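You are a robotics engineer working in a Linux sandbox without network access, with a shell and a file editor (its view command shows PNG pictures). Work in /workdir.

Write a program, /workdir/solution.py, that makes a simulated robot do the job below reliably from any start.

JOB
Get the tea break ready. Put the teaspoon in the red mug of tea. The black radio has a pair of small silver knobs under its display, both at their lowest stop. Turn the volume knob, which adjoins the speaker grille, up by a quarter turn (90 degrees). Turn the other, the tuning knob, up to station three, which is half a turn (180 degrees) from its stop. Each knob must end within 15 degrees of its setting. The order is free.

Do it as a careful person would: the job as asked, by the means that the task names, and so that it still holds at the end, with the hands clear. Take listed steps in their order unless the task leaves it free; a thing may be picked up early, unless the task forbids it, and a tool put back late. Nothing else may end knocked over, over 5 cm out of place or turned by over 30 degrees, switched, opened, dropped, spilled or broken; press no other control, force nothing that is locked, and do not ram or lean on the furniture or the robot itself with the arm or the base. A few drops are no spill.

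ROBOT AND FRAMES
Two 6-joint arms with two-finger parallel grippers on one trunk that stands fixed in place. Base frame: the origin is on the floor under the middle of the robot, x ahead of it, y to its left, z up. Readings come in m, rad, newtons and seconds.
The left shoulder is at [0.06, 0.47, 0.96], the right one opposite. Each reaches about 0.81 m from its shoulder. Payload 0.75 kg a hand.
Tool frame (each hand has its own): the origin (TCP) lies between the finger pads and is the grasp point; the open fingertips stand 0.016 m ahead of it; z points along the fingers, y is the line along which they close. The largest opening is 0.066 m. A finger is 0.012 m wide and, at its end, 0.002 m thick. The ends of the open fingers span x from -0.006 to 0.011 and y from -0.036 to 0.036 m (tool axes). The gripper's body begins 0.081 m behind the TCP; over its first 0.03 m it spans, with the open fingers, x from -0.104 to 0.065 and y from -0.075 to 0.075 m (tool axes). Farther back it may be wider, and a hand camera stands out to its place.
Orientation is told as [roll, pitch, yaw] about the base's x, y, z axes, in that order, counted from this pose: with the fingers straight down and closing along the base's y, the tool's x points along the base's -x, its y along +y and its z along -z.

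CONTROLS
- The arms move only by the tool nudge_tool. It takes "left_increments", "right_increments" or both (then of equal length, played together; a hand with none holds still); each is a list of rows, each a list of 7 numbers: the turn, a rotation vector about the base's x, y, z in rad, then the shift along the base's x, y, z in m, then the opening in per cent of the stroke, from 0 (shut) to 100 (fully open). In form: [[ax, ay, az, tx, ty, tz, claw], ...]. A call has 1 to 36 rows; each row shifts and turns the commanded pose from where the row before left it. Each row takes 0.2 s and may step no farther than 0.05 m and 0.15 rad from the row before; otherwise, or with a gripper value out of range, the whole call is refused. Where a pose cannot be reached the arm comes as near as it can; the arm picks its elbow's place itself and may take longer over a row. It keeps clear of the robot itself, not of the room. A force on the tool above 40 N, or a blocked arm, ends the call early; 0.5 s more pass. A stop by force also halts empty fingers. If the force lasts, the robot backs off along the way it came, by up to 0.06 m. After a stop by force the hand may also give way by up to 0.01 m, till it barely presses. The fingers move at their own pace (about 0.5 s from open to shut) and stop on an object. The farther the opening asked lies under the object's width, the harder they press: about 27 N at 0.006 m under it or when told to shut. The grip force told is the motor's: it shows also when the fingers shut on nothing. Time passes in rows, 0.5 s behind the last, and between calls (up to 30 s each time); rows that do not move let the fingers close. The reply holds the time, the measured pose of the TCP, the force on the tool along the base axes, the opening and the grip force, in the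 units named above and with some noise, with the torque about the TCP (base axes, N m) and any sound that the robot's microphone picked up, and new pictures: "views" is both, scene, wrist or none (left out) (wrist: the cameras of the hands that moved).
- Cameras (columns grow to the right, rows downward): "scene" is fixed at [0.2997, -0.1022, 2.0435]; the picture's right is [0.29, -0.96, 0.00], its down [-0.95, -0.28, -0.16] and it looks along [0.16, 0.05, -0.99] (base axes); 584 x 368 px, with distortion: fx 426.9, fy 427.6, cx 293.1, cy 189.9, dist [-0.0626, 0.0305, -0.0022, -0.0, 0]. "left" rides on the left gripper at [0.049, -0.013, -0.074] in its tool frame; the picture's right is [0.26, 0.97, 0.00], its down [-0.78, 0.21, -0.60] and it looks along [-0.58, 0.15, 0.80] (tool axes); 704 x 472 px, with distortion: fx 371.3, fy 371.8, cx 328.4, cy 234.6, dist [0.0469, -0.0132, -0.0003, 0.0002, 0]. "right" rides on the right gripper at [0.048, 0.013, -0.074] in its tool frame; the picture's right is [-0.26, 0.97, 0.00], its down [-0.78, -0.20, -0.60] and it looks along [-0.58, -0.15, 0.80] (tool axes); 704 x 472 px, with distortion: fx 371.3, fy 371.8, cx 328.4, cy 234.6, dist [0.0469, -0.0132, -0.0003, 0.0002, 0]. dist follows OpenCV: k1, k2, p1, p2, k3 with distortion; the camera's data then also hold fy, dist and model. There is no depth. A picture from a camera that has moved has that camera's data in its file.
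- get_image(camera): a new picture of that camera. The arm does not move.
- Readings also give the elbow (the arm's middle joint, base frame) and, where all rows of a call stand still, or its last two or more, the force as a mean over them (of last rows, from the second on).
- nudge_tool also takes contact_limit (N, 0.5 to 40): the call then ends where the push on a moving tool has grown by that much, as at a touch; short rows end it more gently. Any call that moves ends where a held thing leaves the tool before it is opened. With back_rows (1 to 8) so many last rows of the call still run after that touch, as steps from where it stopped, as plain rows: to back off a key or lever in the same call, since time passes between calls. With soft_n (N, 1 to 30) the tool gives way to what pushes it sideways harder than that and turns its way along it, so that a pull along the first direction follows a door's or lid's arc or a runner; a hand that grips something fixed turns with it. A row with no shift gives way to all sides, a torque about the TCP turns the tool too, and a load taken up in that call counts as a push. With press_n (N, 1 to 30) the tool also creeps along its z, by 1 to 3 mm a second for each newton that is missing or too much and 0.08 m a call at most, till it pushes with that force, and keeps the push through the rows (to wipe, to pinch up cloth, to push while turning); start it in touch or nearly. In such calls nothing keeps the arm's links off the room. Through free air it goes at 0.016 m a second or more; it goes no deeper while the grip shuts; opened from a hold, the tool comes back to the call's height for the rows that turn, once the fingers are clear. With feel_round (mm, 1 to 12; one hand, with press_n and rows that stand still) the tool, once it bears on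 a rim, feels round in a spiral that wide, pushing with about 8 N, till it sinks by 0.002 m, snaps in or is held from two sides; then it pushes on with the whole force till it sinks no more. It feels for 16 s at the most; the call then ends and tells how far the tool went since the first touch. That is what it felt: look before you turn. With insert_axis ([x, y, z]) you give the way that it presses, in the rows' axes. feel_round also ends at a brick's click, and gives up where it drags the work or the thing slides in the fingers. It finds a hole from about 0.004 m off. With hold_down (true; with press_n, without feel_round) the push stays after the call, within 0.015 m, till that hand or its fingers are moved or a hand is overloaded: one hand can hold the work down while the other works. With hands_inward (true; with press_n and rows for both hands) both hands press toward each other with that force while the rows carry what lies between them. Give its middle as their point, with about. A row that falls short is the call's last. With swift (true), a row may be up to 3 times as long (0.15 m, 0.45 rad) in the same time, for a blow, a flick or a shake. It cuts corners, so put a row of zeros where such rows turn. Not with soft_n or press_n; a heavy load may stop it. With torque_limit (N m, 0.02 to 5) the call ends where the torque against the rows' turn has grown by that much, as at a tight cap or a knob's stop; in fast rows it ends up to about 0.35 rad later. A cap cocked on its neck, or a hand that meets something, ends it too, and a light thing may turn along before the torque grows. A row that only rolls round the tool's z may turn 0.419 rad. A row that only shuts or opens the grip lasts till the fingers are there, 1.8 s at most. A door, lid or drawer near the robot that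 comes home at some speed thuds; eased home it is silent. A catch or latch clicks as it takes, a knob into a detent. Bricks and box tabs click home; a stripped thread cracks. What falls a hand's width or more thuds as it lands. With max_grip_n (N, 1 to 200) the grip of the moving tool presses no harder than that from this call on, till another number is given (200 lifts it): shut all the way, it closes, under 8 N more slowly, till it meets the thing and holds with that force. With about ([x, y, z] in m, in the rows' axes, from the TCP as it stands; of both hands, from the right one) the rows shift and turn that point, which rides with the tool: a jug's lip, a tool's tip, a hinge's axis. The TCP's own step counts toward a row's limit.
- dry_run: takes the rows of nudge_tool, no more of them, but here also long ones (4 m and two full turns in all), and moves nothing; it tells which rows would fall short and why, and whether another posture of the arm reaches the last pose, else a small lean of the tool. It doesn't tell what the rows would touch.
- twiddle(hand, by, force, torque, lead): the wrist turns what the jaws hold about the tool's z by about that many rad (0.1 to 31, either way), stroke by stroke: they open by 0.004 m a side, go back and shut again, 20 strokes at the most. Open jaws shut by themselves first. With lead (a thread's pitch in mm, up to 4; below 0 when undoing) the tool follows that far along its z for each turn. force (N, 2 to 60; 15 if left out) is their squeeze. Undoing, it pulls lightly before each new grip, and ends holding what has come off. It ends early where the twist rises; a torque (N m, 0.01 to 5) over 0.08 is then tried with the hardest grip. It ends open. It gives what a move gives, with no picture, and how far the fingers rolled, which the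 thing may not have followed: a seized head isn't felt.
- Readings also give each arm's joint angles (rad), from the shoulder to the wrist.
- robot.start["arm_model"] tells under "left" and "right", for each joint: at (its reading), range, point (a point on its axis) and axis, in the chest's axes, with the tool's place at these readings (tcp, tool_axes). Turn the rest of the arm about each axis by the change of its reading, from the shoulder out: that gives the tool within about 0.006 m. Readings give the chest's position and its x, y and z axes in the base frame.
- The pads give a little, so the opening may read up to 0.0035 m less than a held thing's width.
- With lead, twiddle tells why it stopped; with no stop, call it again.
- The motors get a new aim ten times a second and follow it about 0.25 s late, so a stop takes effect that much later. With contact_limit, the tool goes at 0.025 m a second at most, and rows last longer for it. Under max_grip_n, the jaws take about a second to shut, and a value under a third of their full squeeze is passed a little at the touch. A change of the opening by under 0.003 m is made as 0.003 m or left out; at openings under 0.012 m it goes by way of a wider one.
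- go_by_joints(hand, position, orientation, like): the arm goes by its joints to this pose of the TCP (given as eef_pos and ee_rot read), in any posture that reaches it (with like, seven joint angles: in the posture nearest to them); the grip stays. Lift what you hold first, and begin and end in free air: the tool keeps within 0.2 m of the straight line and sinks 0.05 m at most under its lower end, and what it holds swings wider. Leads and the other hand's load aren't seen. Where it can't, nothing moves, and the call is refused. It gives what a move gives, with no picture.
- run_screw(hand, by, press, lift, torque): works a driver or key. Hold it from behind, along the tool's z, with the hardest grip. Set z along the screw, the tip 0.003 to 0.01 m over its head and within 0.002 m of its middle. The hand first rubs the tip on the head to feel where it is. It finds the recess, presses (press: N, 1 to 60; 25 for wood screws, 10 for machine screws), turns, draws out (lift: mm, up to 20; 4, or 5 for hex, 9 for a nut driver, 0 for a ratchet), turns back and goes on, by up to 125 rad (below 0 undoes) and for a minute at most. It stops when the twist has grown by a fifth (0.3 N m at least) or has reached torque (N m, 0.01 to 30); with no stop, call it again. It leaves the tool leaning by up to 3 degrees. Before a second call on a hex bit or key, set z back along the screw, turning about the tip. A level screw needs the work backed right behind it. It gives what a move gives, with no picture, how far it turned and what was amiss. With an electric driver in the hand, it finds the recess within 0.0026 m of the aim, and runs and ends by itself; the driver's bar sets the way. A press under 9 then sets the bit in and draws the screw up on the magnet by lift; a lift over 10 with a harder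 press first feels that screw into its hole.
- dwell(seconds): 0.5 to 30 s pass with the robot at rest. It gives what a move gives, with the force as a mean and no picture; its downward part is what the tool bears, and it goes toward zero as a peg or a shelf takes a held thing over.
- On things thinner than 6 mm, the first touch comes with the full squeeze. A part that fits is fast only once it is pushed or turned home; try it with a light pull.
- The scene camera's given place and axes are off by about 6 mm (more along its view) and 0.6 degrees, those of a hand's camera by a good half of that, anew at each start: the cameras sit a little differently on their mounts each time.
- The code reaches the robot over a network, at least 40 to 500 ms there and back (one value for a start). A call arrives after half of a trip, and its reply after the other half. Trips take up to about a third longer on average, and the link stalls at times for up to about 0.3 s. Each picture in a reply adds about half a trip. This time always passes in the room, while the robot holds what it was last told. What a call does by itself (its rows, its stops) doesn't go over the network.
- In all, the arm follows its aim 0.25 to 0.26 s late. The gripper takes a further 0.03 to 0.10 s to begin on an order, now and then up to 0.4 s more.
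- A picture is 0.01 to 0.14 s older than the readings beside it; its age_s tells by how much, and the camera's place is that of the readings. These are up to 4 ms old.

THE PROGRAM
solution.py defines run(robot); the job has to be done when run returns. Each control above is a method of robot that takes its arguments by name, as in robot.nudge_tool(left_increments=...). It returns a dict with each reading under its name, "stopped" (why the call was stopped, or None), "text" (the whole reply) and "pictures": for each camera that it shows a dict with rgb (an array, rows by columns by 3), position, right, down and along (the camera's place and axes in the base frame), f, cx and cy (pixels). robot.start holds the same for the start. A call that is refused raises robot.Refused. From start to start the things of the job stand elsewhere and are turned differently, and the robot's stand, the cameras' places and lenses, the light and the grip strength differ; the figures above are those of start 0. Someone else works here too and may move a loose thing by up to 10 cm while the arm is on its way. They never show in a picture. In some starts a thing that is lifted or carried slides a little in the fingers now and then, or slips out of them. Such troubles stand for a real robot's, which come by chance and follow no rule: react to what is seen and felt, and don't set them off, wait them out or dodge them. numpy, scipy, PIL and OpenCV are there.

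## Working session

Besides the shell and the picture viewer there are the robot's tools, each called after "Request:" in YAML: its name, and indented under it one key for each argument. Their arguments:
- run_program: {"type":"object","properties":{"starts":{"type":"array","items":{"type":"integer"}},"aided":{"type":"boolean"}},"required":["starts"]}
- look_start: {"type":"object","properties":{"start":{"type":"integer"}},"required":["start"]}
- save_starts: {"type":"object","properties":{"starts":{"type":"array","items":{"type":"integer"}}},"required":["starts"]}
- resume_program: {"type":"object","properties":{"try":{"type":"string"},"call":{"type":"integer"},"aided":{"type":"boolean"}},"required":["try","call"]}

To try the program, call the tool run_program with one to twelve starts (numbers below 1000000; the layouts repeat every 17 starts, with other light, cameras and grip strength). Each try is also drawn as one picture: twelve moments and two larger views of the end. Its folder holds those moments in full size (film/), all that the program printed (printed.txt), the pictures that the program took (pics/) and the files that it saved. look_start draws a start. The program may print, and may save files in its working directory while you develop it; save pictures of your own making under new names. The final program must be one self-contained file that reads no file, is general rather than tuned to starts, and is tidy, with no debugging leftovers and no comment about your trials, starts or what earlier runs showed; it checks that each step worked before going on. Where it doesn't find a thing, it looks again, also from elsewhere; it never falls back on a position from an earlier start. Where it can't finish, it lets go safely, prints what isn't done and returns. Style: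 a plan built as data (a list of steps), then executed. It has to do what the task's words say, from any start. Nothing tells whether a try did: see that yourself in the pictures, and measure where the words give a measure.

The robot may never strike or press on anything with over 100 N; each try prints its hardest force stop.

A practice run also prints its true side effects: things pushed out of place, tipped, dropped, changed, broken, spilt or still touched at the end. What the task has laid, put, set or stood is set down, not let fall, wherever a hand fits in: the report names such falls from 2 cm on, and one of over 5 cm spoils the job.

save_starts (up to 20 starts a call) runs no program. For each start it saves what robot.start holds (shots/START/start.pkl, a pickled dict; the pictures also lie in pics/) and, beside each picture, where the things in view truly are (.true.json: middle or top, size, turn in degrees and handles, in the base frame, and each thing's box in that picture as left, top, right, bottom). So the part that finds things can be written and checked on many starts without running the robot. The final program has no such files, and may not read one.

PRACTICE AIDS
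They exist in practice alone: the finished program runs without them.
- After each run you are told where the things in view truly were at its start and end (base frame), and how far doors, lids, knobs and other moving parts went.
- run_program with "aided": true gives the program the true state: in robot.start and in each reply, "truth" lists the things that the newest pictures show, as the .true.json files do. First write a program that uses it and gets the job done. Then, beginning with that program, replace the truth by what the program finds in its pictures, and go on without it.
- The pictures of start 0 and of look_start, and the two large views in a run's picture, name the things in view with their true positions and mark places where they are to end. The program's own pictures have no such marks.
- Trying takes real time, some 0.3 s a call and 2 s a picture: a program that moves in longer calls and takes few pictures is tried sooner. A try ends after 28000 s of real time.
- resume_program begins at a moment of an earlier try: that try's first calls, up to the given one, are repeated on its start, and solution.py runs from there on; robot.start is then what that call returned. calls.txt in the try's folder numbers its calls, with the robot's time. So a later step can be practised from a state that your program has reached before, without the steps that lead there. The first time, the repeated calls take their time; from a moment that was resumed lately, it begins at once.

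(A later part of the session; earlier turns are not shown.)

```bash
cd /workdir; cat src/40_radio_eye.py src/50_radio.py src/90_main.py
```

```text
# ---------------------------------------------------------------- seeing the radio

# The radio's frame: its origin lies between the knobs' rims, x points into the radio, z up.
KNOB_PLACES = {"volume": np.array([0.0, 0.0235, 0.0]), "tuning": np.array([0.0, -0.0235, 0.0])}
KNOB_RADIUS = 0.013
KNOB_HEIGHT = COUNTER + 0.056
POINTER_WIDTH = 0.0022
POINTER_HEIGHT = 0.0024             # over the knob's rim
PANEL = 0.014
DISPLAY = (-0.0273, 0.0273, 0.0483, 0.0698)     # from and to in y, then in z
GRILLE = (0.0561, 0.1884, -0.0276, 0.0818)


def panel_outline(box, pieces):
    right, left, low, high = box
    return polyline([[PANEL, y, z] for y, z in ((right, low), (left, low), (left, high), (right, high), (right, low))],
                    pieces)


RADIO_PARTS = {"volume": circle(KNOB_PLACES["volume"], Y, Z, KNOB_RADIUS, 40),
               "tuning": circle(KNOB_PLACES["tuning"], Y, Z, KNOB_RADIUS, 40),
               "grille": panel_outline(GRILLE, 16), "display": panel_outline(DISPLAY, 10)}
WHOLE_FRONT = ("volume", "tuning", "grille")


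def guess_radios(view):
    """Places where the picture looks like the radio's dark front with its bright parts, best first."""
    cell = 0.003
    y, z = np.meshgrid(np.arange(-0.045, 0.115, cell), np.arange(-0.033, 0.09, cell))
    grille = (y > GRILLE[0]) & (z > GRILLE[2]) & (z < GRILLE[3])
    digits = (np.abs(y) < DISPLAY[1] - 0.004) & (z > DISPLAY[2] + 0.004) & (z < DISPLAY[3] - 0.004)
    knobs = np.hypot(np.abs(y) - KNOB_PLACES["volume"][1], z + 0.006) < KNOB_RADIUS
    pattern = cv2.GaussianBlur((grille + digits + 0.7 * knobs).astype(np.float32), (0, 0), 1)
    corner = np.array([PANEL, y[0, 0], z[0, 0]])
    shade = np.log(cv2.GaussianBlur(view.grey, (0, 0), 1.5) + 15)
    found = []
    for distance in 0.11 * 1.08 ** np.arange(22):
        y, z = np.meshgrid(view.camera.pos[1] + np.arange(-0.5, 0.6, cell),
                           KNOB_HEIGHT + np.arange(-0.05 - 0.13 * distance, 0.11 + 0.13 * distance, cell))
        wall = np.stack([np.full(y.shape, view.camera.pos[0] + distance), y, z], axis=-1)
        pixels = view.project(wall)
        _, score, _, (column, row) = cv2.minMaxLoc(likeness(sample(shade, pixels), view.sees(pixels), pattern))
        found.append((score, wall[row, column] - corner))
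    return [spot for score, spot in sorted(found, key=lambda f: -f[0])[:3] if score > 0.45]


def is_close(view, radio):
    """Whether the hand is so close that the knobs mirror it, and may look as dark as the panel."""
    return np.linalg.norm(radio.pos - view.camera.pos) < 0.115


def fit_radio(view, guesses, reach, spread, needed):
    """The radio's pose next to one of the guesses; None unless the needed parts show there.

    reach is how many pixels the guesses may be off, spread how far the pose may be changed.
    """
    red, _, blue = np.moveaxis(view.rgb, 2, 0)
    knob_edge = differing(view.rgb) if is_close(view, guesses[0]) else brighter(view.grey)
    edges = {"volume": knob_edge, "tuning": knob_edge, "grille": brighter(view.grey),
             "display": brighter(100 * (red - blue) / (red + blue + 20))}
    edge = by_parts([edges[part] for part in needed], [len(RADIO_PARTS[part]) for part in needed])
    parts = np.vstack([RADIO_PARTS[part] for part in needed])
    near, shift = search_outline(view, edge, lambda pose: place(pose, parts), guesses, reach, 20)

    def pose_of(change):
        return Pose(near.pos + near.rot @ change[:3], turn(change[3:]) @ near.rot)

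    fit = fit_outline(view, edge, lambda change: place(pose_of(change), parts), np.zeros(6),
                      np.array(spread), 3, (7, 5, 3, 2.5, 2.5), shift)
    owner = np.concatenate([[part] * len(RADIO_PARTS[part]) for part in needed])
    if all(share(fit, owner == part) > (0.4 if is_close(view, near) else 0.6) and fit.matched[owner == part].sum() >= 10
           for part in needed):
        return pose_of(fit.value)
    return None


def find_radio(view):
    """The radio's pose, looked for all over the picture; or None."""
    for spot in guess_radios(view):
        guesses = [Pose(view.camera.pos + scale * (spot - view.camera.pos), turn([roll, 0, yaw]))
                   for scale in (0.95, 1, 1.05) for roll in (-0.07, 0, 0.07) for yaw in (-0.2, 0, 0.2)]
        radio = fit_radio(view, guesses, 12, [0.03] * 3 + [0.1] * 3, WHOLE_FRONT)
        if radio:
            return radio
    return None


def read_pointer(view, radio, knob):
    """How far a knob's pointer stands from straight up, clockwise; None if it doesn't show."""
    angles = np.arange(360)[:, None, None] * DEG
    outward, across = np.cos(angles) * Z - np.sin(angles) * Y, np.sin(angles) * Z + np.cos(angles) * Y
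    line = KNOB_PLACES[knob] - POINTER_HEIGHT * X + np.linspace(0.0055, 0.0105, 9)[:, None] * outward

    def colours(offset):
        return sample(view.rgb, view.project(place(radio, line + offset * across)))

    def sharp_edge(side):
        inner, outer, beyond = (colours(side * (POINTER_WIDTH / 2 + step)) for step in (-3e-4, 3e-4, 9e-4))
        return np.linalg.norm(np.median(inner - 2 * outer + beyond, axis=1), axis=-1)

    if is_close(view, radio):           # in the hand's shade only the pointer's two edges show
        bar = np.sqrt(sharp_edge(-1) * sharp_edge(1))
    else:
        bar = np.median((colours(0) - np.maximum(colours(-0.002), colours(0.002))).mean(axis=-1), axis=1)
    bar = ndimage.gaussian_filter1d(bar * view.sees(view.project(place(radio, line[:, 4]))), 2, mode="wrap")
    best = bar.argmax()
    rival = np.roll(bar, -best)[40:-40].max()
    read_pointer.q = (bar[best], rival)  # DBG
    return wrap((best - 135) * DEG) + 135 * DEG if bar[best] > max(2.5 * rival, 4) else None


# ---------------------------------------------------------------- working the radio

KNOB_TILT = 28 * DEG                # the hand comes from above, to clear the counter and what is on it
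KNOB_IN_HAND = np.array([0.0025, 0.0, 0.0085])      # the middle of a held knob's rim, in the tool frame
KNOB_TOLERANCE = np.array([0.002, 0.0015, 0.0012])  # of that place
KNOB_OPENING = 0.037
KNOB_SQUEEZE = 12                   # newtons
KNOB_STROKE = 38 * DEG              # the most that one roll of the wrist turns a knob
KNOB_POSTURE = np.array([0.4, 0.6, 1.1, -0.7, 0.6, 0.8])


def facing(tilt, swing=0.0, yaw=0.0):
    """The tool pointing along x and tilted down, its camera underneath; swung round x, then round z."""
    return turn(Z * yaw) @ turn(X * swing) @ turn(Y * (tilt - np.pi / 2)) @ FINGERS_DOWN


class Radio:
    """Finds the radio and sets its knobs, with one hand."""

    def __init__(self, hand):
        self.hand = hand
        self.pose = None
        self.angles = {}

    def at(self, point, rot):
        """A tool pose told in the radio's frame."""
        return Pose(place(self.pose, point), self.pose.rot @ rot)

    def hold(self, knob, swing, back=0.0):
        """The tool's pose for holding a knob, or so far back from there."""
        rot = facing(KNOB_TILT, swing)
        return self.at(KNOB_PLACES[knob] - rot @ (KNOB_IN_HAND + back * Z), rot)

    def best_swing(self, knob):
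        """The side from which the arm comes at a knob with both elbow and wrist well bent."""
        def ease(swing):
            joints = self.hand.arm.solve(self.hold(knob, swing), KNOB_POSTURE)
            return -1 if joints is None else min(joints[2] - 0.35, joints[4], 0.42) - 0.05 * abs(swing - 0.1)
        return max(np.arange(-10, 21, 5) * DEG, key=ease)

    def find(self):
        """Look over the back of the counter till the radio shows, and read its knobs."""
        hand = self.hand
        for yaw, tilt in ((22, 52), (5, 52), (38, 52), (22, 65), (-12, 45), (55, 50), (-30, 50)):
            spot = Pose(np.array([0.44, -0.29, COUNTER + 0.26]), facing(tilt * DEG, 0, yaw * DEG))
            hand.swing_to(hand.arm.solve(spot, KNOB_POSTURE))
            hand.open()
            self.pose = find_radio(hand.look())
            if self.pose is not None and self.read():
                return
        raise Trouble("the radio wasn't found")

    def read(self):
        """Measure the radio's pose and both knobs' angles, from where its whole front is in view."""
        for side, height, yaw in ((-0.02, 0.085, 18), (-0.03, 0.1, 10), (0.0, 0.095, 22)):
            self.hand.opening = STROKE
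            self.hand.go(self.at([-0.125, side, height], facing(42 * DEG, 5 * DEG, yaw * DEG)))
            view = self.hand.look()
            seen = fit_radio(view, [self.pose], 60, [0.03] * 3 + [0.1] * 3, WHOLE_FRONT) or find_radio(view)
            if seen:
                self.pose = seen
                self.angles = {knob: read_pointer(view, seen, knob) for knob in KNOB_PLACES}
                print('read', {k: a and round(a / DEG) for k, a in self.angles.items()}, [t.get('now') for n, t in self.hand.robot.truth().items() if 'radio' in n and 'knob' in n], len(self.hand.robot.log))  # DBG
                if None not in self.angles.values():
                    return True
        return False

    def track(self, knobs, reach):
        """Correct the radio's pose from close by. Give the picture, or None if it didn't serve."""
        view = self.hand.look()
        seen = fit_radio(view, [self.pose], reach, [reach * 1e-4, 0.01, 0.01, 0.02, 0.001, 0.001], [*knobs, "display"])
        k = knobs[0]  # DBG
        print('   track', k[0], seen and (within(self.pose, seen.pos) * 1000).round(1), 'in hand', seen and (within(self.hand.pose, place(seen, KNOB_PLACES[k])) * 1000).round(1), end=' ')  # DBG
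        a = seen and read_pointer(view, seen, k)  # DBG
        T = self.hand.robot.truth().get('site radio %s knob' % k)  # DBG
        print('angle', a and round(a / DEG), T and (T['now'], T['centre']))  # DBG
        self.pose = seen or self.pose
        return seen and view

    def reach_for(self, knob, swing):
        """Bring the open fingers round a knob."""
        hand = self.hand
        for side, height in ((0.003, 0.022), (0.008, 0.032), (-0.004, 0.027)):
            hand.go(self.at([-0.03, side, height], facing(32 * DEG, swing)), 0.015)
            if self.track(list(KNOB_PLACES), 60):
                break
        else:
            raise Trouble("the knobs couldn't be made out from close by")
        hand.opening = KNOB_OPENING
        for back in (0.019, 0.016, 0.016, 0.016):
            hand.go(self.hold(knob, swing, back), 0.012)
            self.track([knob], 36)
            if (np.abs(within(self.hold(knob, swing), hand.pose.pos)[:2]) < 0.003).all():
                break
        hand.go(self.hold(knob, swing, 0.003), 0.006)

    def stroke(self, knob, swing, angle):
        """Turn a knob by about this angle, with one roll of the wrist. Tell whether the fingers held it."""
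        hand = self.hand
        roll = angle / np.cos(KNOB_TILT)
        hold = self.hold(knob, swing)
        hand.roll(-roll / 2 - hand.rolled_from(hold))
        hand.settle(Pose(hold.pos, hold.rot @ turn(Z * -roll / 2)), KNOB_TOLERANCE)
        held = abs(hand.grip(0, KNOB_SQUEEZE) - 2 * KNOB_RADIUS) < 0.005
        print('   grip', round(hand.width * 1000, 1), 'by', round(angle / DEG), 'off', (within(hold, hand.pose.pos) * 1000).round(1), len(hand.robot.log), end=' ')  # DBG
        if held:
            hand.roll(roll)
        print('rolled', round(hand.width * 1000, 1), (within(hold, hand.pose.pos) * 1000).round(1))  # DBG
        hand.grip(KNOB_OPENING)
        hand.roll(-hand.rolled_from(hold))
        return held

    def turn_knob(self, knob, setting):
        """Go to a knob, turn it stroke by stroke as near to its setting as shows from there, and come away."""
        hand, swing, angle = self.hand, self.best_swing(knob), self.angles[knob]
        above = ([-0.04, 0.0, 0.075], facing(36 * DEG, swing))
        hand.go(self.at(*above))
        self.reach_for(knob, swing)
        self.track([knob], 24)
        for _ in range(9):
            missing = setting - angle
            if abs(missing) < 4 * DEG:
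                break
            step = missing / np.ceil(abs(missing) / KNOB_STROKE)
            held = self.stroke(knob, swing, step)
            view = self.track([knob], 24)
            seen = view and read_pointer(view, self.pose, knob)
            if seen is not None and abs(seen - angle - step / 2) < abs(step) / 2 + 25 * DEG:
                angle = seen
            elif held:
                angle += step
            else:
                break
        hand.go(self.hold(knob, swing, 0.022), 0.008)
        hand.go(self.at(*above))

    def let_go(self):
        """Free the fingers and come away; the radio is then looked for anew."""
        self.pose = None
        if self.hand.opening < KNOB_OPENING:
            self.hand.grip(KNOB_OPENING)
        self.hand.withdraw()

    def set_knob(self, knob, setting):
        """Turn a knob till a look from farther off shows it at its setting."""
        if self.pose is None:
            self.find()
        for _ in range(4):
            if abs(setting - self.angles[knob]) < 7 * DEG:
                return
            self.turn_knob(knob, setting)
            if not self.read():
                self.find()
        if abs(setting - self.angles[knob]) > 12 * DEG:
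            raise Trouble(f"the {knob} knob stands at {self.angles[knob] / DEG:.0f} degrees")


# ---------------------------------------------------------------- the job

Step = namedtuple("Step", "name action recovery tries")


def attempt(name, action):
    """Run an action and tell whether it has worked. No fault may leave a hand in the middle of its work."""
    try:
        action()
        return True
    except Exception as trouble:
        print(f"{name}: {trouble}")
        if not isinstance(trouble, Trouble): print(_tb.format_exc()[-900:])  # DBG
        return False


def carry_out(step):
    """Try a step till it has worked, and tell whether it has."""
    for _ in range(step.tries):
        if attempt(step.name, step.action):
            return True
        attempt(step.name, step.recovery)
    return False


def run(robot):
    left, right = hands = [Hand(robot, side) for side in ("left", "right")]
    for hand in hands:
        hand.look(robot.start)
    radio, spoon = Radio(right), Teaspoon(robot, hands)
    plan = [
        Step("turn the volume knob", partial(radio.set_knob, "volume", 90 * DEG), radio.let_go, 3),
        Step("turn the tuning knob", partial(radio.set_knob, "tuning", 180 * DEG), radio.let_go, 3),
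        Step("put the teaspoon in the red mug", spoon.put_in_mug, spoon.recover, 12),
        Step("take the left hand clear", left.withdraw, left.open, 2),
        Step("take the right hand clear", right.withdraw, right.open, 2),
    ]
    undone = [step.name for step in plan if not carry_out(step)]
    print("Not done: " + "; ".join(undone) if undone else "The tea break is ready.")
```

```bash
cd /workdir; cat src/60_table_eye.py
```

```text
# ---------------------------------------------------------------- seeing the spoon and the mugs

# The spoon's frame: its origin lies on the counter under its middle, x points to the bowl, z up.
SPOON_SIDE = np.array([[-70, 1.5, 2], [-68, 3.7, 2], [-63, 5, 2], [-48, 4.6, 2], [-19, 3.2, 7.5], [10, 1.9, 13],
                       [21, 2.1, 12], [27, 5.2, 11], [31, 9.8, 10.5], [38, 13.5, 10.5], [47, 14.5, 10.5],
                       [56, 12.8, 10.5], [64, 8.7, 10.5], [68.5, 4.2, 10.5], [70, 1, 10.5]]) / 1000
BOWL_MIDDLE, BOWL_SIZE = np.array([0.047, 0.0, 0.0105]), np.array([0.023, 0.0145, 0.0105])
# Where a spoon leaves marks in a picture and where not: a weight, then millimetres along the spoon and beside it.
BOWL_STENCIL = [(0.65, range(32, 67, 5), (-3, 0, 3)), (-0.3, range(34, 67, 10), (-22, 22)), (-0.35, (76, 81), (-4, 0, 4)),
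                (0.35, range(-15, 23, 5), (0,)), (-0.35, range(-15, 19, 11), (-11, 11))]
HANDLE_STENCIL = [(1, range(-68, -27, 3), (0,)), (-1, range(-68, -27, 5), (-16, 16)), (-0.2, (-76, -80, -84), (0,))]
MUG_RADIUS, MUG_MOUTH, MUG_HEIGHT, MUG_DEPTH = 0.04, 0.0365, 0.095, 0.088
TIN_RADIUS, TIN_HEIGHT = 0.1, 0.09
BACK_ROW = 0.65                     # from this x on stand the appliances
CELL = 0.002                        # of pictures that are laid out on a level plane
WORK_AREA = (np.array([0.45, 0.1, COUNTER]), 0.36)     # its middle, and how far it reaches from there


def spoon_line(x):
    """Points on the spoon's middle line."""
    return np.stack([x, 0 * x, np.interp(x, SPOON_SIDE[:, 0], SPOON_SIDE[:, 2])], axis=-1)


def spoon_outline(eye):
    """The spoon's outline as seen from this point: on the near side, the bowl's belly shows under its rim."""
    corners = np.vstack([SPOON_SIDE * [1, -1, 1], SPOON_SIDE[::-1], SPOON_SIDE[:1] * [1, -1, 1]])
    outline = np.vstack([polyline([a, b], int(np.linalg.norm(b - a) / 0.003) + 1) for a, b in zip(corners, corners[1:])])
    bowl = outline[..., 0] > 0.026
    sight, rim = unit((eye - BOWL_MIDDLE) / BOWL_SIZE), (outline[bowl] - BOWL_MIDDLE) / BOWL_SIZE
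    belly = unit(unit(rim) * sight[2] - np.maximum(rim @ sight, 0)[:, None] * Z)
    outline[bowl] = BOWL_MIDDLE + BOWL_SIZE * belly * np.linalg.norm(rim, axis=1, keepdims=True)
    return outline


def level_grid(centre, span, cell):
    """A square of points round a centre. Its columns count along x, its rows along y."""
    steps = np.arange(-int(span / cell), int(span / cell) + 1) * cell
    return centre + steps[None, :, None] * X + steps[:, None, None] * Y


class TopView:
    """A picture laid out on a level plane, as if taken from straight above."""

    def __init__(self, view, centre, span):
        self.grid = level_grid(centre, span, CELL)
        pixels = view.project(self.grid)
        self.rgb, self.seen = sample(view.rgb, pixels), view.sees(pixels)
        middle = self.seen & (np.linalg.norm(self.grid - centre, axis=2) < 0.2)
        self.counter = np.median(self.rgb[middle], axis=0) if middle.any() else np.zeros(3)
        self.rgb[~self.seen] = self.counter

    def like_counter(self, rgb):
        off = np.log((rgb + 20) / (self.counter + 20))
        light = off.mean(axis=2)
        return (np.linalg.norm(off - light[..., None], axis=2) < 0.13) & (light > -0.6) & (light < 0.45)

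    def front_edge(self):
        """The x of the counter's front edge: the first long, straight border on the way to the robot."""
        shade, x = cv2.blur(np.log(self.rgb + 20), (5, 5)), self.grid[0, 3:-3, 0]
        steps, seen = np.linalg.norm(shade[:, 6:] - shade[:, :-6], axis=2), self.seen[:, 6:] & self.seen[:, :-6]
        border = np.array([np.percentile(step[rows], 30) if rows.any() else 0 for step, rows in zip(steps.T, seen.T)])
        border[x > WORK_AREA[0][0]] = 0
        peaks = (border == ndimage.maximum_filter1d(border, 9)) & (border >= min(0.13, border.max()))
        TopView.q = [(int(1000 * a), round(float(b), 2)) for a, b in zip(x, border) if b == border[np.abs(x - a) < 0.009].max() and b > 0.01]  # DBG
        return x[peaks].max()

    def small_things(self):
        """From 0 to 1: how much each place stands out from plain counter round it."""
        ground = cv2.medianBlur(np.clip(self.rgb, 0, 255).astype(np.uint8), 27).astype(np.float32)
        off = np.abs(np.log((self.rgb + 20) / (ground + 20))).mean(axis=2)
        return (np.tanh((off / 0.13) ** 2) * self.like_counter(ground) * self.seen).astype(np.float32)


def spoon_patterns(yaw):
    """Weights that tell how much the handle and the bowl of a spoon stand out from their surroundings."""
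    x, y, _ = np.moveaxis(level_grid(np.zeros(3), 0.09, CELL) @ turn(Z * yaw), 2, 0)
    inside = np.abs(y) < np.interp(x, SPOON_SIDE[:, 0], np.maximum(SPOON_SIDE[:, 1], 0.0025), left=-1, right=-1)
    gap = ndimage.distance_transform_edt(~inside) * CELL
    border = (gap > 0.004) & (gap < 0.014)
    beyond = (np.abs(x) > 0.076) & (np.abs(x) < 0.09) & (np.abs(y) < 0.005)
    return [sum(weight * (zone & part) / (zone & part).sum() for zone, weight in ((inside, 1), (border, -0.8), (beyond, -0.4)))
            for part in (x < 0.02, x >= 0.02)]


def guess_spoons(view, centre, span, yaws, table=None):
    """Poses near a centre where the picture looks like a spoon, each with its score, best first."""
    top = TopView(view, centre + 0.007 * Z, span + 0.09)
    things, found = top.small_things(), []
    near = (np.linalg.norm(top.grid - centre, axis=2) < span) & (top.grid[..., 0] < BACK_ROW)
    if table:
        things *= table.in_sight(top.grid, view.camera.pos)
    for yaw in yaws:
        handle, bowl = (np.maximum(cv2.filter2D(things, -1, pattern), 0) for pattern in spoon_patterns(yaw))
        scores = np.sqrt(handle * bowl) * near
        best = np.unravel_index(scores.argmax(), scores.shape)
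        found.append((scores[best], Pose(top.grid[best] - 0.007 * Z, turn(Z * yaw))))
    return sorted(found, key=lambda f: -f[0])


def sharp_patches(view):
    """1 where the picture is full of sharp detail, as on polished steel; 0 on plain faces and soft shadows."""
    shade = np.log(view.rgb + 20)
    fine, coarse = (np.hypot(cv2.Sobel(image, -1, 1, 0), cv2.Sobel(image, -1, 0, 1)).max(axis=2)
                    for image in (shade, cv2.GaussianBlur(shade, (0, 0), 2)))
    open_view = cv2.erode(view.clear, np.ones((5, 5))) > 0
    labels, _ = ndimage.label((fine - 1.25 * coarse > 1.3 * np.median(fine)) & open_view, np.ones((3, 3)))
    sharp = (labels > 0) & (np.bincount(labels.ravel())[labels] > 12)
    disc = cv2.getStructuringElement(cv2.MORPH_ELLIPSE, (19, 19))
    patches = cv2.erode(cv2.morphologyEx(sharp.astype(np.float32), cv2.MORPH_CLOSE, disc), np.ones((2, 2)))
    return cv2.GaussianBlur(patches, (0, 0), 1.5)


def fit_spoon(view, guess, spread):
    """The spoon's pose next to a guess, from a hand's camera; None if the picture doesn't show it there."""
    sides, edge = spoon_outline(within(guess, view.camera.pos)), brighter(-100 * sharp_patches(view))

    def pose_of(change):
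        return Pose(guess.pos + guess.rot @ change[:3], guess.rot @ turn(change[3:]))

    guesses = [pose_of(np.array([0, 0, rise * spread[2], 0, 0, yaw * spread[5]]))
               for rise in (-1, -0.5, 0, 0.5, 1) for yaw in (-1, -0.5, 0, 0.5, 1)]
    guess, shift = search_outline(view, edge, lambda pose: place(pose, sides), guesses, 24, 40)
    fit = fit_outline(view, edge, lambda change: place(pose_of(change), sides), np.zeros(6),
                      np.array(spread), 10, (14, 10, 7, 5), shift, slack=3)
    fit_spoon.q = (share(fit), fit.seen.mean())  # DBG
    return pose_of(fit.value) if share(fit) > 0.55 and fit.matched.sum() > 20 else None


def new_marks(view, earlier):
    """From 0 to 1: where a camera that has hardly moved shows something small that it didn't show before."""
    flow = cv2.calcOpticalFlowFarneback(view.grey, earlier.grey, None, 0.5, 2, 45, 3, 5, 1.1, 0)
    rows, columns = np.indices(view.grey.shape)
    now, before = np.log(view.rgb + 20), np.log(sample(earlier.rgb, np.dstack([columns, rows]) + np.clip(flow, -5, 5)) + 20)
    light = (cv2.medianBlur(np.clip(128 + 80 * (now - before), 0, 255).astype(np.uint8), 41) - 128.0) / 80
    leeway = 0.3 * cv2.morphologyEx(before, cv2.MORPH_GRADIENT, np.ones((3, 3)))
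    off = np.maximum(np.abs(now - before - light) - leeway, 0).mean(axis=2)
    return cv2.GaussianBlur((np.tanh((off / 0.06) ** 2) * view.clear).astype(np.float32), (0, 0), 1.2)


def trace_spoon(view, marks, poses, stencil):
    """For a stack of poses: how well the marks in a picture fit a spoon there."""
    aside = unit(np.cross(poses.rot[..., 0], poses.pos - view.camera.pos))[:, None] / 1000
    scores = 0
    for weight, stations, offsets in stencil:
        line = spoon_line(np.array(stations) / 1000)
        line[line[:, 0] > 0.03, 2] -= 0.004
        points = np.concatenate([place(poses, line) + offset * aside for offset in offsets], axis=1)
        scores += weight * sample(marks, view.project(points)).mean(axis=1)
    return scores


def find_rounds(view, radius, height):
    """The middles of circular tops of this size and at this height over the counter, each with its score."""
    grid = level_grid(WORK_AREA[0] + height * Z, WORK_AREA[1] + 0.2, CELL)
    pixels = view.project(grid)
    down, right = np.gradient(sample(np.log(view.rgb + 20), pixels), axis=(0, 1))
    seen, total = view.sees(pixels).astype(np.float32), 0
    for cos, sin, _ in map(heading, np.arange(48) * np.pi / 24):
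        across = np.linalg.norm(right * cos + down * sin, axis=2) - 2 * np.linalg.norm(down * cos - right * sin, axis=2)
        across = cv2.dilate(np.tanh(np.maximum(across, 0) / 0.04), np.ones((3, 3)))
        total += ndimage.shift([across * seen, seen], -np.array([0, sin, cos]) * radius / CELL, order=0) / 48
    score = ndimage.gaussian_filter(total[0] / np.maximum(total[1] + 0.03, 0.45), 1)
    peaks = (score == ndimage.maximum_filter(score, int(3 * radius / CELL))) & (score > 0.6)
    return list(zip(score[peaks], grid[peaks]))


def tints(view, points):
    """The colour at these points, without its brightness."""
    shade = np.log(sample(view.rgb, view.project(points)) + 20)
    return shade - shade.mean(axis=-1, keepdims=True)


def handle_heading(view, top, tint):
    """The way that a mug's handle points: where the mug's tint reaches out in a narrow strip."""
    rays = np.array([heading(angle) for angle in np.arange(72) * 5 * DEG])
    like = tints(view, top - 0.018 * Z + rays[:, None] * np.linspace(0.052, 0.074, 6)[:, None]) @ tint
    like = like.mean(axis=1)
    return rays[(like - 0.4 * (np.roll(like, 4) + np.roll(like, -4))).argmax()]


def redness(view):
    red, green, _ = np.moveaxis(view.rgb, 2, 0)
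    return 100 * (red - green) / (red + green + 80)


def guess_mug(view, centre, span):
    """The place near a centre where the picture looks most like the red mug's rim."""
    grid = level_grid(centre, span + MUG_RADIUS, CELL)
    pixels = view.project(grid)
    red = np.tanh(np.maximum(sample(redness(view), pixels) - 12, 0) / 12) * view.sees(pixels)
    reach = np.linalg.norm(level_grid(np.zeros(3), MUG_RADIUS + 0.006, CELL), axis=2)
    ring, mouth = (reach > MUG_MOUTH - 0.002) & (reach < MUG_RADIUS + 0.002), reach < MUG_MOUTH - 0.006
    scores = cv2.filter2D(red, -1, ring / ring.sum() - 0.8 * mouth / mouth.sum(), borderType=cv2.BORDER_CONSTANT)
    scores[np.linalg.norm(grid - centre, axis=2) > span] = -1
    return grid[np.unravel_index(scores.argmax(), scores.shape)]


def fit_mug(view, guess, reach):
    """The pose of the red mug's rim next to a guess of its middle; None if it doesn't show there."""
    edge, mouth = brighter(redness(view)), circle(np.zeros(3), X, Y, MUG_MOUTH, 72)
    guesses = [view.camera.pos + scale * (guess - view.camera.pos) for scale in (0.88, 0.94, 1, 1.06, 1.12)]
    near, shift = search_outline(view, edge, lambda top: top + mouth, guesses, reach, 10)

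    def pose_of(change):
        return Pose(near + change[:3], turn([*change[3:], 0]))

    fit = fit_outline(view, edge, lambda change: place(pose_of(change), mouth), np.zeros(5),
                      np.array([0.03, 0.03, 0.03, 0.05, 0.05]), 2, shift=shift)
    fit_mug.q = (share(fit), fit.seen.mean())  # DBG
    return pose_of(fit.value) if share(fit) > 0.6 and fit.matched.mean() > 0.4 else None


def find_mug(view, near, span):
    """The middle of the red mug's rim, where it was or up to so far from there; None if it doesn't show."""
    seen = fit_mug(view, near, 70) or fit_mug(view, guess_mug(view, near, span), 50)
    return seen and seen.pos


class Table:
    """What pictures from above show on the counter.

    Whatever stands in the way is kept as posts: rows of x, y, radius and the height of the top.
    A place that no picture has shown counts as taken.
    """

    def __init__(self, view):
        top = TopView(view, *WORK_AREA)
        self.corner, self.front = top.grid[0, 0], top.front_edge()
        self.bare = np.zeros_like(top.seen)
        self.unseen = np.array([[x, y, 0.02, COUNTER + MUG_HEIGHT]
                                for x, y, _ in top.grid[::20, ::20].reshape(-1, 3) if x > self.front + 0.04])
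        self.posts = np.zeros((0, 4))
        self.mug = None                         # the middle of the red mug's rim
        self.mug_posts = slice(None)

    def take_in(self, view):
        """Add what a picture shows."""
        top = TopView(view, *WORK_AREA)
        self.bare |= top.like_counter(cv2.blur(top.rgb, (3, 3))) & top.seen & (top.grid[..., 0] > self.front)
        self.unseen = self.unseen[~view.sees(view.project(self.unseen[:, [0, 1, 3]]))]
        plain = np.log(top.counter + 20) - np.log(top.counter + 20).mean()
        posts, reddest = list(self.posts), 0.1 if self.mug is None else np.inf

        def is_new(middle):
            return middle[0] > self.front and (np.hypot(*(self.posts[:, :2] - middle[:2]).T) > self.posts[:, 2]).all()

        for score, middle in find_rounds(view, TIN_RADIUS, TIN_HEIGHT):
            if score > 0.72 and is_new(middle):
                posts.append([*middle[:2], TIN_RADIUS + 0.003, middle[2] + 0.012])
        for score, rim in find_rounds(view, MUG_RADIUS, MUG_HEIGHT):
            ring = circle(rim, X, Y, MUG_RADIUS - 0.001, 36)[:, 0]
            ring = ring[view.sees(view.project(ring))]
            tint = np.median(tints(view, ring), axis=0) - plain
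            if not is_new(rim) or score < 0.85 and np.linalg.norm(tint) < 0.1:
                continue
            handle = rim + handle_heading(view, rim, tint) * [[0.052], [0.068]]
            posts += [[*rim[:2], MUG_RADIUS, rim[2]]] + [[x, y, 0.012, z - 0.008] for x, y, z in handle]
            if score > 0.75 and tint[0] - tint[1] > reddest and rim[0] < BACK_ROW:
                reddest, self.mug, self.mug_posts = tint[0] - tint[1], rim, slice(len(posts) - 3, len(posts))
        self.posts = np.array(posts).reshape(-1, 4)

    def put_mug(self, rim):
        """Take note that the red mug stands here."""
        if self.mug is None:
            self.mug_posts = slice(len(self.posts), len(self.posts) + 1)
            self.posts = np.vstack([self.posts, [*rim[:2], MUG_RADIUS, COUNTER + MUG_HEIGHT]])
        self.posts[self.mug_posts, :2] += rim[:2] - self.posts[self.mug_posts.start, :2]
        self.mug = np.array([*rim[:2], COUNTER + MUG_HEIGHT])

    def in_sight(self, points, eye):
        """Whether these points lie over the counter, and no post hides them from an eye."""
        free = points[..., 0] > self.front + 0.006
        for x, y, radius, top in self.posts:
            for height in np.linspace(COUNTER, top, 5):
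                passing = points + (eye - points) * (height - points[..., 2:]) / (eye[2] - points[..., 2:])
                free &= np.hypot(passing[..., 0] - x, passing[..., 1] - y) > radius + 0.004
        return free

    def is_bare(self, points):
        column, row, _ = np.moveaxis(np.rint((points - self.corner) / CELL).astype(int), -1, 0)
        return self.bare[np.clip(row, 0, len(self.bare) - 1), np.clip(column, 0, len(self.bare) - 1)]

    def clearance(self, points):
        """How far sets of points stay from the posts and the back row. The red mug is open at its top."""
        gap = (BACK_ROW + 0.02 - points[..., 0]).min(axis=-1)
        low, high = points.reshape(-1, 3).min(axis=0) - 0.06, points.reshape(-1, 3).max(axis=0) + 0.06
        for index, (x, y, radius, top) in enumerate([*self.posts, *self.unseen]):
            if (np.array([x, y, top]) + [radius, radius, 0] < low).any() or (np.array([x, y]) - radius > high[:2]).any():
                continue
            aside, above = np.hypot(points[..., 0] - x, points[..., 1] - y) - radius, points[..., 2] - top
            if index == self.mug_posts.start:
                aside = np.maximum(aside, MUG_MOUTH - radius - aside)
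            apart = np.hypot(np.maximum(aside, 0), np.maximum(above, 0)) + np.minimum(np.maximum(aside, above), 0)
            gap = np.minimum(gap, apart.min(axis=-1))
        return gap
```

```bash
cd /workdir; cat src/70_spoon_plan.py
```

```text
# ---------------------------------------------------------------- planning the spoon's way

LOOK_OPENING, PINCH_OPENING, RELEASE_OPENING = 0.04, 0.022, 0.018
HANDLE_GRIP = -0.028                        # where the fingers take the spoon for the mug
OTHER_GRIPS = {-0.008: 0.0, 0.012: 0.4, -0.025: 0.4, -0.042: 1.2}       # where to lay it anew, each with its cost
APPROACH = 0.03                             # how high over the counter the fingers wait
HOVER = 0.035                               # how high over the mug the spoon waits
ASIDE = 0.45                                # how far the watching arm swings out of the way
SIGHT = np.array([-0.095, 0.0, 0.14])       # a point that a hand's camera sees between the open fingers
SPOON_TIP = SPOON_SIDE[-1] * [1, 0, 1]
SPOON_BODY = np.vstack([spoon_line(np.linspace(-0.07, 0.07, 11)), SPOON_SIDE[9:13], SPOON_SIDE[9:13] * [1, -1, 1],
                        [[0.047, 0.0, 0.0]]])
Grasp = namedtuple("Grasp", "station rot")  # along the spoon; the tool's orientation in the spoon's frame
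Entry = namedtuple("Entry", "cost over inside")     # with the tool's poses for the spoon over the mug and in it


def combinations(*values):
    return [column.ravel() for column in np.meshgrid(*values, indexing="ij")]


def turns(axes, *angles):
    """A stack of orientations: turns about these axes, each about the axis as the ones before left it."""
    return Rotation.from_euler(axes, np.column_stack(angles)).as_matrix()


def pick(poses, index):
    return Pose(poses.pos[index], poses.rot[index])


def cheapest(poses, cost):
    return pick(poses, cost.argmin()) if np.isfinite(cost.min()) else None


def hand_hull(opening):
    """Points on the outside of a hand, in the tool frame."""
    sections = ((0.016, -0.001, 0.009, 0.002), (0.0, -0.007, 0.012, 0.01), (-0.015, -0.013, 0.015, 0.018),
                (-0.03, -0.02, 0.019, 0.026), (-0.045, -0.027, 0.027, 0.04), (-0.06, -0.033, 0.029, 0.045))
    fingers = [[x, side * (opening / 2 + y), z] for z, back, front, thick in sections for side in (1, -1)
               for x, y in ((back, 0), (front, 0), (front, thick / 2), (front, thick), ((back + front) / 2, thick / 2))]
    rail = combinations([-0.03, 0, 0.03], np.linspace(-0.075, 0.075, 7), [-0.078, -0.11])
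    camera = combinations([0.05, 0.075], [-0.035, 0, 0.035], [-0.064, -0.09, -0.11])
    bracket = combinations([-0.055, -0.08, -0.104], [-0.021, 0.021], [-0.081, -0.125])
    wrist = combinations([-0.04, 0.04], [-0.04, 0.04], [-0.15, -0.2])
    return np.vstack([fingers, *map(np.column_stack, (rail, camera, bracket, wrist))])


def worry(value, ample, least):
    """0 where a margin is ample, 1 where it is the least that will do, and endless below that."""
    return np.where(value < least, np.inf, (np.maximum(ample - value, 0) / (ample - least)) ** 2)


def grasp_pose(spoon, grasp, height=0.0):
    """The tool's pose with its fingertips on the counter beside the handle, or so high over that."""
    rot = spoon.rot @ grasp.rot
    corner = 0.005 * np.abs(rot[..., 2, 0]) + 0.006 * np.abs(rot[..., 2, 1])
    return Pose(spoon.pos + grasp.station * spoon.rot[..., 0] - rot @ TIP + (corner + height)[..., None] * Z, rot)


def in_hand(grasp):
    """The spoon's pose in the tool frame."""
    tool = grasp_pose(Pose(np.zeros(3), np.eye(3)), grasp)
    return Pose(-tool.pos @ tool.rot, tool.rot.T)


class Planner:
    """Chooses poses and ways that an arm can reach and that keep clear of the things on the counter.

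    After setbacks it varies its choices. A daring planner makes do with narrow margins.
    """

    def __init__(self, hand, table, setbacks=0, daring=False):
        self.hand, self.arm, self.table = hand, hand.arm, table
        self.chance, self.whim = np.random.default_rng(setbacks), 0.25 * min(setbacks, 4)
        self.least_gap, self.least_bend = (0.1, 0.58) if daring else (0.3, 0.7)
        self.offset = np.zeros(3)               # from where the table has a thing to where the hand finds it

    def rim(self):
        return self.table.mug + self.offset

    def clearance(self, points):
        return self.table.clearance(points - self.offset)

    def strain(self, tools, hull, ample=0.03):
        """The cost of a stack of tool poses: from the arm's limits, the things near by and the counter.

        With a nearly straight elbow the joints' friction reads as a large force, which would stop the arm.
        """
        postures = self.arm.postures(tools)
        cost = worry(self.arm.room(postures), 0.2, 0.02) + worry(postures[:, 2], 1.05, self.least_bend)
        usable = np.isfinite(cost)
        if usable.any():
            points = place(pick(tools, usable), hull)
            cost[usable] += 1.5 * worry(self.clearance(points), ample, self.least_gap * ample)
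            cost[usable] += worry(points[:, hull[:, 2] < -0.05, 2].min(axis=1) - COUNTER - self.offset[2], 0.03, 0.015)
        return cost

    def grasp_cost(self, spoon, grasp):
        """The strain at a grasp and over it. It is better with a steep look at the spoon, and with counter under it."""
        strains = [self.strain(grasp_pose(spoon, grasp, height), hand_hull(LOOK_OPENING)) for height in (0, APPROACH)]
        overhang = grasp_pose(spoon, grasp).pos[..., 0] - self.offset[0] < self.table.front + 0.005
        return sum(strains) / 2 + 0.4 * (1 - (grasp.rot @ unit(SIGHT))[..., 2] ** 2) + 1.5 * overhang

    def entry(self, held, like=None):
        """The best way to stand a held spoon in the mug; if like is given, with the tool turned much like that."""
        azimuth, lean, short = combinations(np.arange(0, 360, 10) * DEG, np.arange(-10, 36, 5) * DEG, [0.004, 0.014])
        rot = turns("ZY", azimuth, np.pi / 2 - lean) @ held.rot.T
        tip, slant = place(held, SPOON_TIP), turns("Z", azimuth) @ X * np.tan(lean)[:, None]
        over = Pose(self.rim() + HOVER * Z - 0.005 * slant - rot @ tip, rot)
        inside = Pose(self.rim() - (MUG_DEPTH - short)[:, None] * Z + 0.04 * slant - rot @ tip, rot)
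        hull = hand_hull(RELEASE_OPENING)
        cost = self.strain(over, hull) + self.strain(inside, hull, 0.025)
        cost += 0.3 * ((lean - 20 * DEG) / (25 * DEG)) ** 2 + 60 * (short - short.min())
        watched = unit((self.rim() - self.arm.upright[1][0] * [1, -1, 1]) * [1, 1, 0])
        cost += 0.5 * (1 - (rot[..., 1] @ watched) ** 2)        # the other arm sees best along the fingers' closing line
        if like is not None:
            cost += 6 * ((rot - like) ** 2).sum(axis=(1, 2))
        best = cost.argmin()
        return Entry(cost[best], pick(over, best), pick(inside, best))

    def options(self, spoon, stations, tilts, rolls):
        """Grasps that tilt toward the bowl, roll to the side and have the camera either way, cheapest first."""
        tilt, roll, spin = combinations(np.array(tilts) * DEG, np.array(rolls) * DEG, [0, np.pi])
        rot, found = turns("XYZ", roll, -tilt, spin) @ FINGERS_DOWN, []
        for station, extra in stations.items():
            fair_roll = min(spoon_line(np.array(station))[2] / 0.016, 20 * DEG)
            cost = self.grasp_cost(spoon, Grasp(station, rot)) + self.chance.uniform(extra, extra + self.whim, len(rot))
            cost += 0.4 * (roll / fair_roll) ** 2 + 0.15 * (tilt / (30 * DEG)) ** 2
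            found += [(cost[i], Grasp(station, rot[i])) for i in np.flatnonzero(np.isfinite(cost))]
        return sorted(found, key=lambda option: option[0])

    def straight_in(self, spoon):
        """The cost and the grasp for the best way from where the spoon lies into the mug."""
        best = (np.inf, None)
        for cost, grasp in self.options(spoon, {HANDLE_GRIP: 0.0}, range(-5, 36, 5), range(-20, 21, 5))[:40]:
            if cost < best[0]:
                best = min(best, (cost + self.entry(in_hand(grasp)).cost, grasp), key=lambda option: option[0])
        return best

    def handy_spots(self, spoon):
        """Free poses on the counter from which the spoon gets into the mug, and what each costs."""
        x, y, yaw = combinations(np.arange(self.table.front + 0.05, BACK_ROW, 0.02), np.arange(-0.26, 0.27, 0.02),
                                 np.arange(0, 360, 15) * DEG)
        spots = Pose(np.column_stack([x, y, 0 * x + COUNTER]) + self.offset, turns("Z", yaw))

        def bare_share(length, width):
            patch = combinations(np.linspace(-length, length, 18), np.linspace(-width, width, 7), [0.0])
            points = place(spots, np.column_stack(patch))
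            vacated = (np.abs(within(spoon, points)[..., :2]) < [0.08, 0.025]).all(axis=-1)
            return (self.table.is_bare(points - self.offset) | vacated).mean(axis=1)

        bare = bare_share(0.085, 0.028)
        spots, bare = pick(spots, bare >= min(bare.max(), 0.98)), bare.max()
        cost = np.full(len(spots.pos), np.inf)
        for tilt, spin in zip(*combinations(np.array([15, 30]) * DEG, [0, np.pi])):
            grasp = Grasp(HANDLE_GRIP, turn(-Y * tilt) @ turn(Z * spin) @ FINGERS_DOWN)
            cost = np.minimum(cost, self.grasp_cost(spots, grasp) + self.entry(in_hand(grasp)).cost)
        bodies = place(spots, SPOON_BODY)
        cost = np.minimum(cost, 6) + worry(bare, 0.98, 0.9) + 3 * (1 - bare_share(0.105, 0.045))
        cost += worry(self.clearance(bodies), 0.05, 0.02) + np.linalg.norm(spots.pos - spoon.pos, axis=1)
        cost += worry((bodies - self.offset)[..., 0].min(axis=1) - self.table.front, 0.07, 0.02)
        order = cost.argsort()
        chosen = np.r_[order[:300], order[300::len(order) // 300 + 1]]
        return pick(spots, chosen), cost[chosen]

    def laid_anew(self, spoon, grasp=None):
        """The cost, the grasp and a new pose on the counter, for the best way to lay the spoon more handily."""
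        options = [(0, grasp)] if grasp else self.options(spoon, OTHER_GRIPS, range(-40, 41, 8), range(-32, 33, 8))
        best = (np.inf, None, None)
        if options:
            spots, onward = self.handy_spots(spoon)
            for cost, grasp in options[:30]:
                total = cost + self.grasp_cost(spots, grasp) + onward
                if total.min() < best[0]:
                    best = (total.min(), grasp, pick(spots, total.argmin()))
        return best

    def viewpoint(self, view, points, near, distance, hull):
        """A pose, like the one that is near, from which the hand's camera sees these points.

        view is a picture taken at the hand's present pose: it tells what the fingers hide.
        """
        count, chance, tool = 3000, self.chance, self.hand.pose
        changes = chance.normal(size=(count, 3)) * chance.uniform(0, 0.4, (count, 1))
        ranges = chance.uniform(1, 1.5, (count, 1))
        rot = Rotation.from_rotvec(changes).as_matrix() @ near.rot
        spots = within(tool, view.camera.pos + distance * ranges * view.rays(chance.uniform([180, 30], [500, 400], (count, 2))))
        tools = Pose(points.mean(axis=0) - np.einsum("nij,nj->ni", rot, spots), rot)
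        hidden = 1 - view.sees(view.project(place(tool, within(tools, points).reshape(-1, 3)))).reshape(count, -1).mean(axis=1)
        cost = self.strain(tools, hull, 0.045) + worry(place(tools, hull)[..., 2].min(axis=1) - COUNTER, 0.055, 0.04)
        cost += 8 * hidden + 2 * (changes ** 2).sum(axis=1) + 3 * np.linalg.norm(tools.pos - near.pos, axis=1)
        cost += 1.5 * (1 - unit(points.mean(axis=0) - place(tools, [within(tool, view.camera.pos)])[:, 0])[:, 2] ** 2)
        return cheapest(tools, cost)

    def watchpoint(self, other):
        """A pose from which the hand's camera sees the mug, and from the side what a hand at the other pose holds."""
        azimuth, tilt, farther = combinations(np.arange(0, 360, 10) * DEG, np.array([8, 15, 22, 30]) * DEG, [0, 0.3, 0.6])
        rot = turns("ZY", azimuth, -tilt) @ FINGERS_DOWN
        tools, hull = Pose(self.rim() + 0.03 * Z - rot @ SIGHT * (1 + farther[:, None]), rot), hand_hull(STROKE)
        points, waist, swing = place(tools, hull), self.arm.upright[1][0], turn(self.arm.axes[0] * self.aside())
        apart = KDTree(place(other, hull)).query(points)[0].min(axis=1)
        cost = self.strain(tools, hull, 0.06) + worry(apart, 0.11, 0.06) + 3 * (rot[..., 1] @ other.rot[:, 1]) ** 2
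        cost += worry(self.clearance(waist + (points - waist) @ swing.T), 0.05, 0.0) + farther - tilt
        return cheapest(tools, cost)

    def aside(self):
        """The turn of the first joint that swings the arm out toward its own side."""
        return ASIDE * np.sign(self.arm.upright[1][0, 1] * self.arm.axes[0, 2])

    def travel(self, goal, hull):
        """Go to a pose. Where the direct way is tight, the shoulder lifts the hand on the way."""
        start, end = self.hand.joints, goal and self.arm.solve(goal)
        if end is None or self.arm.room(end) < -0.1:
            raise Trouble(f"the {self.hand.side} arm can't reach a pose that it needs")

        def shortfall(corners):
            postures = np.vstack([np.linspace(a, b, int(np.abs(b - a).max() / 0.06) + 2) for a, b in zip(corners, corners[1:])])
            points = place(Pose(*map(np.array, zip(*map(self.arm.pose, postures)))), hull)
            gaps = np.minimum(self.clearance(points), points[..., 2].min(axis=1) - COUNTER - self.offset[2])
            due = [gaps[i] + 0.25 * np.linalg.norm(points - points[i], axis=2).max(axis=1) for i in (0, -1)]
            return np.maximum(np.minimum(np.minimum(*due), 0.04) - gaps, 0).max()

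        lifts = sorted(zip(*combinations(*[[0, 0.08, 0.18, 0.3, 0.45]] * 2)), key=sum)
        shoulder, best = np.arange(6) == 1, (np.inf, None)
        for first, last in lifts:
            corners = [start, start - first * shoulder, end - last * shoulder, end]
            best = min(best, (shortfall(corners) + 0.005 * (first + last), corners), key=lambda option: option[0])
            if best[0] < 0.005 * (first + last) + 0.002:
                break
        self.hand.go_through([b for a, b in zip(best[1], best[1][1:]) if np.any(a != b)])
        print('   travel', self.hand.side[0], np.round([best[0], (best[1][0] - best[1][1])[1], (best[1][3] - best[1][2])[1]], 3), 'off', ((self.hand.pose.pos - goal.pos) * 1000).round(), 'elbow %.2f' % end[2], len(self.hand.robot.log))  # DBG
```

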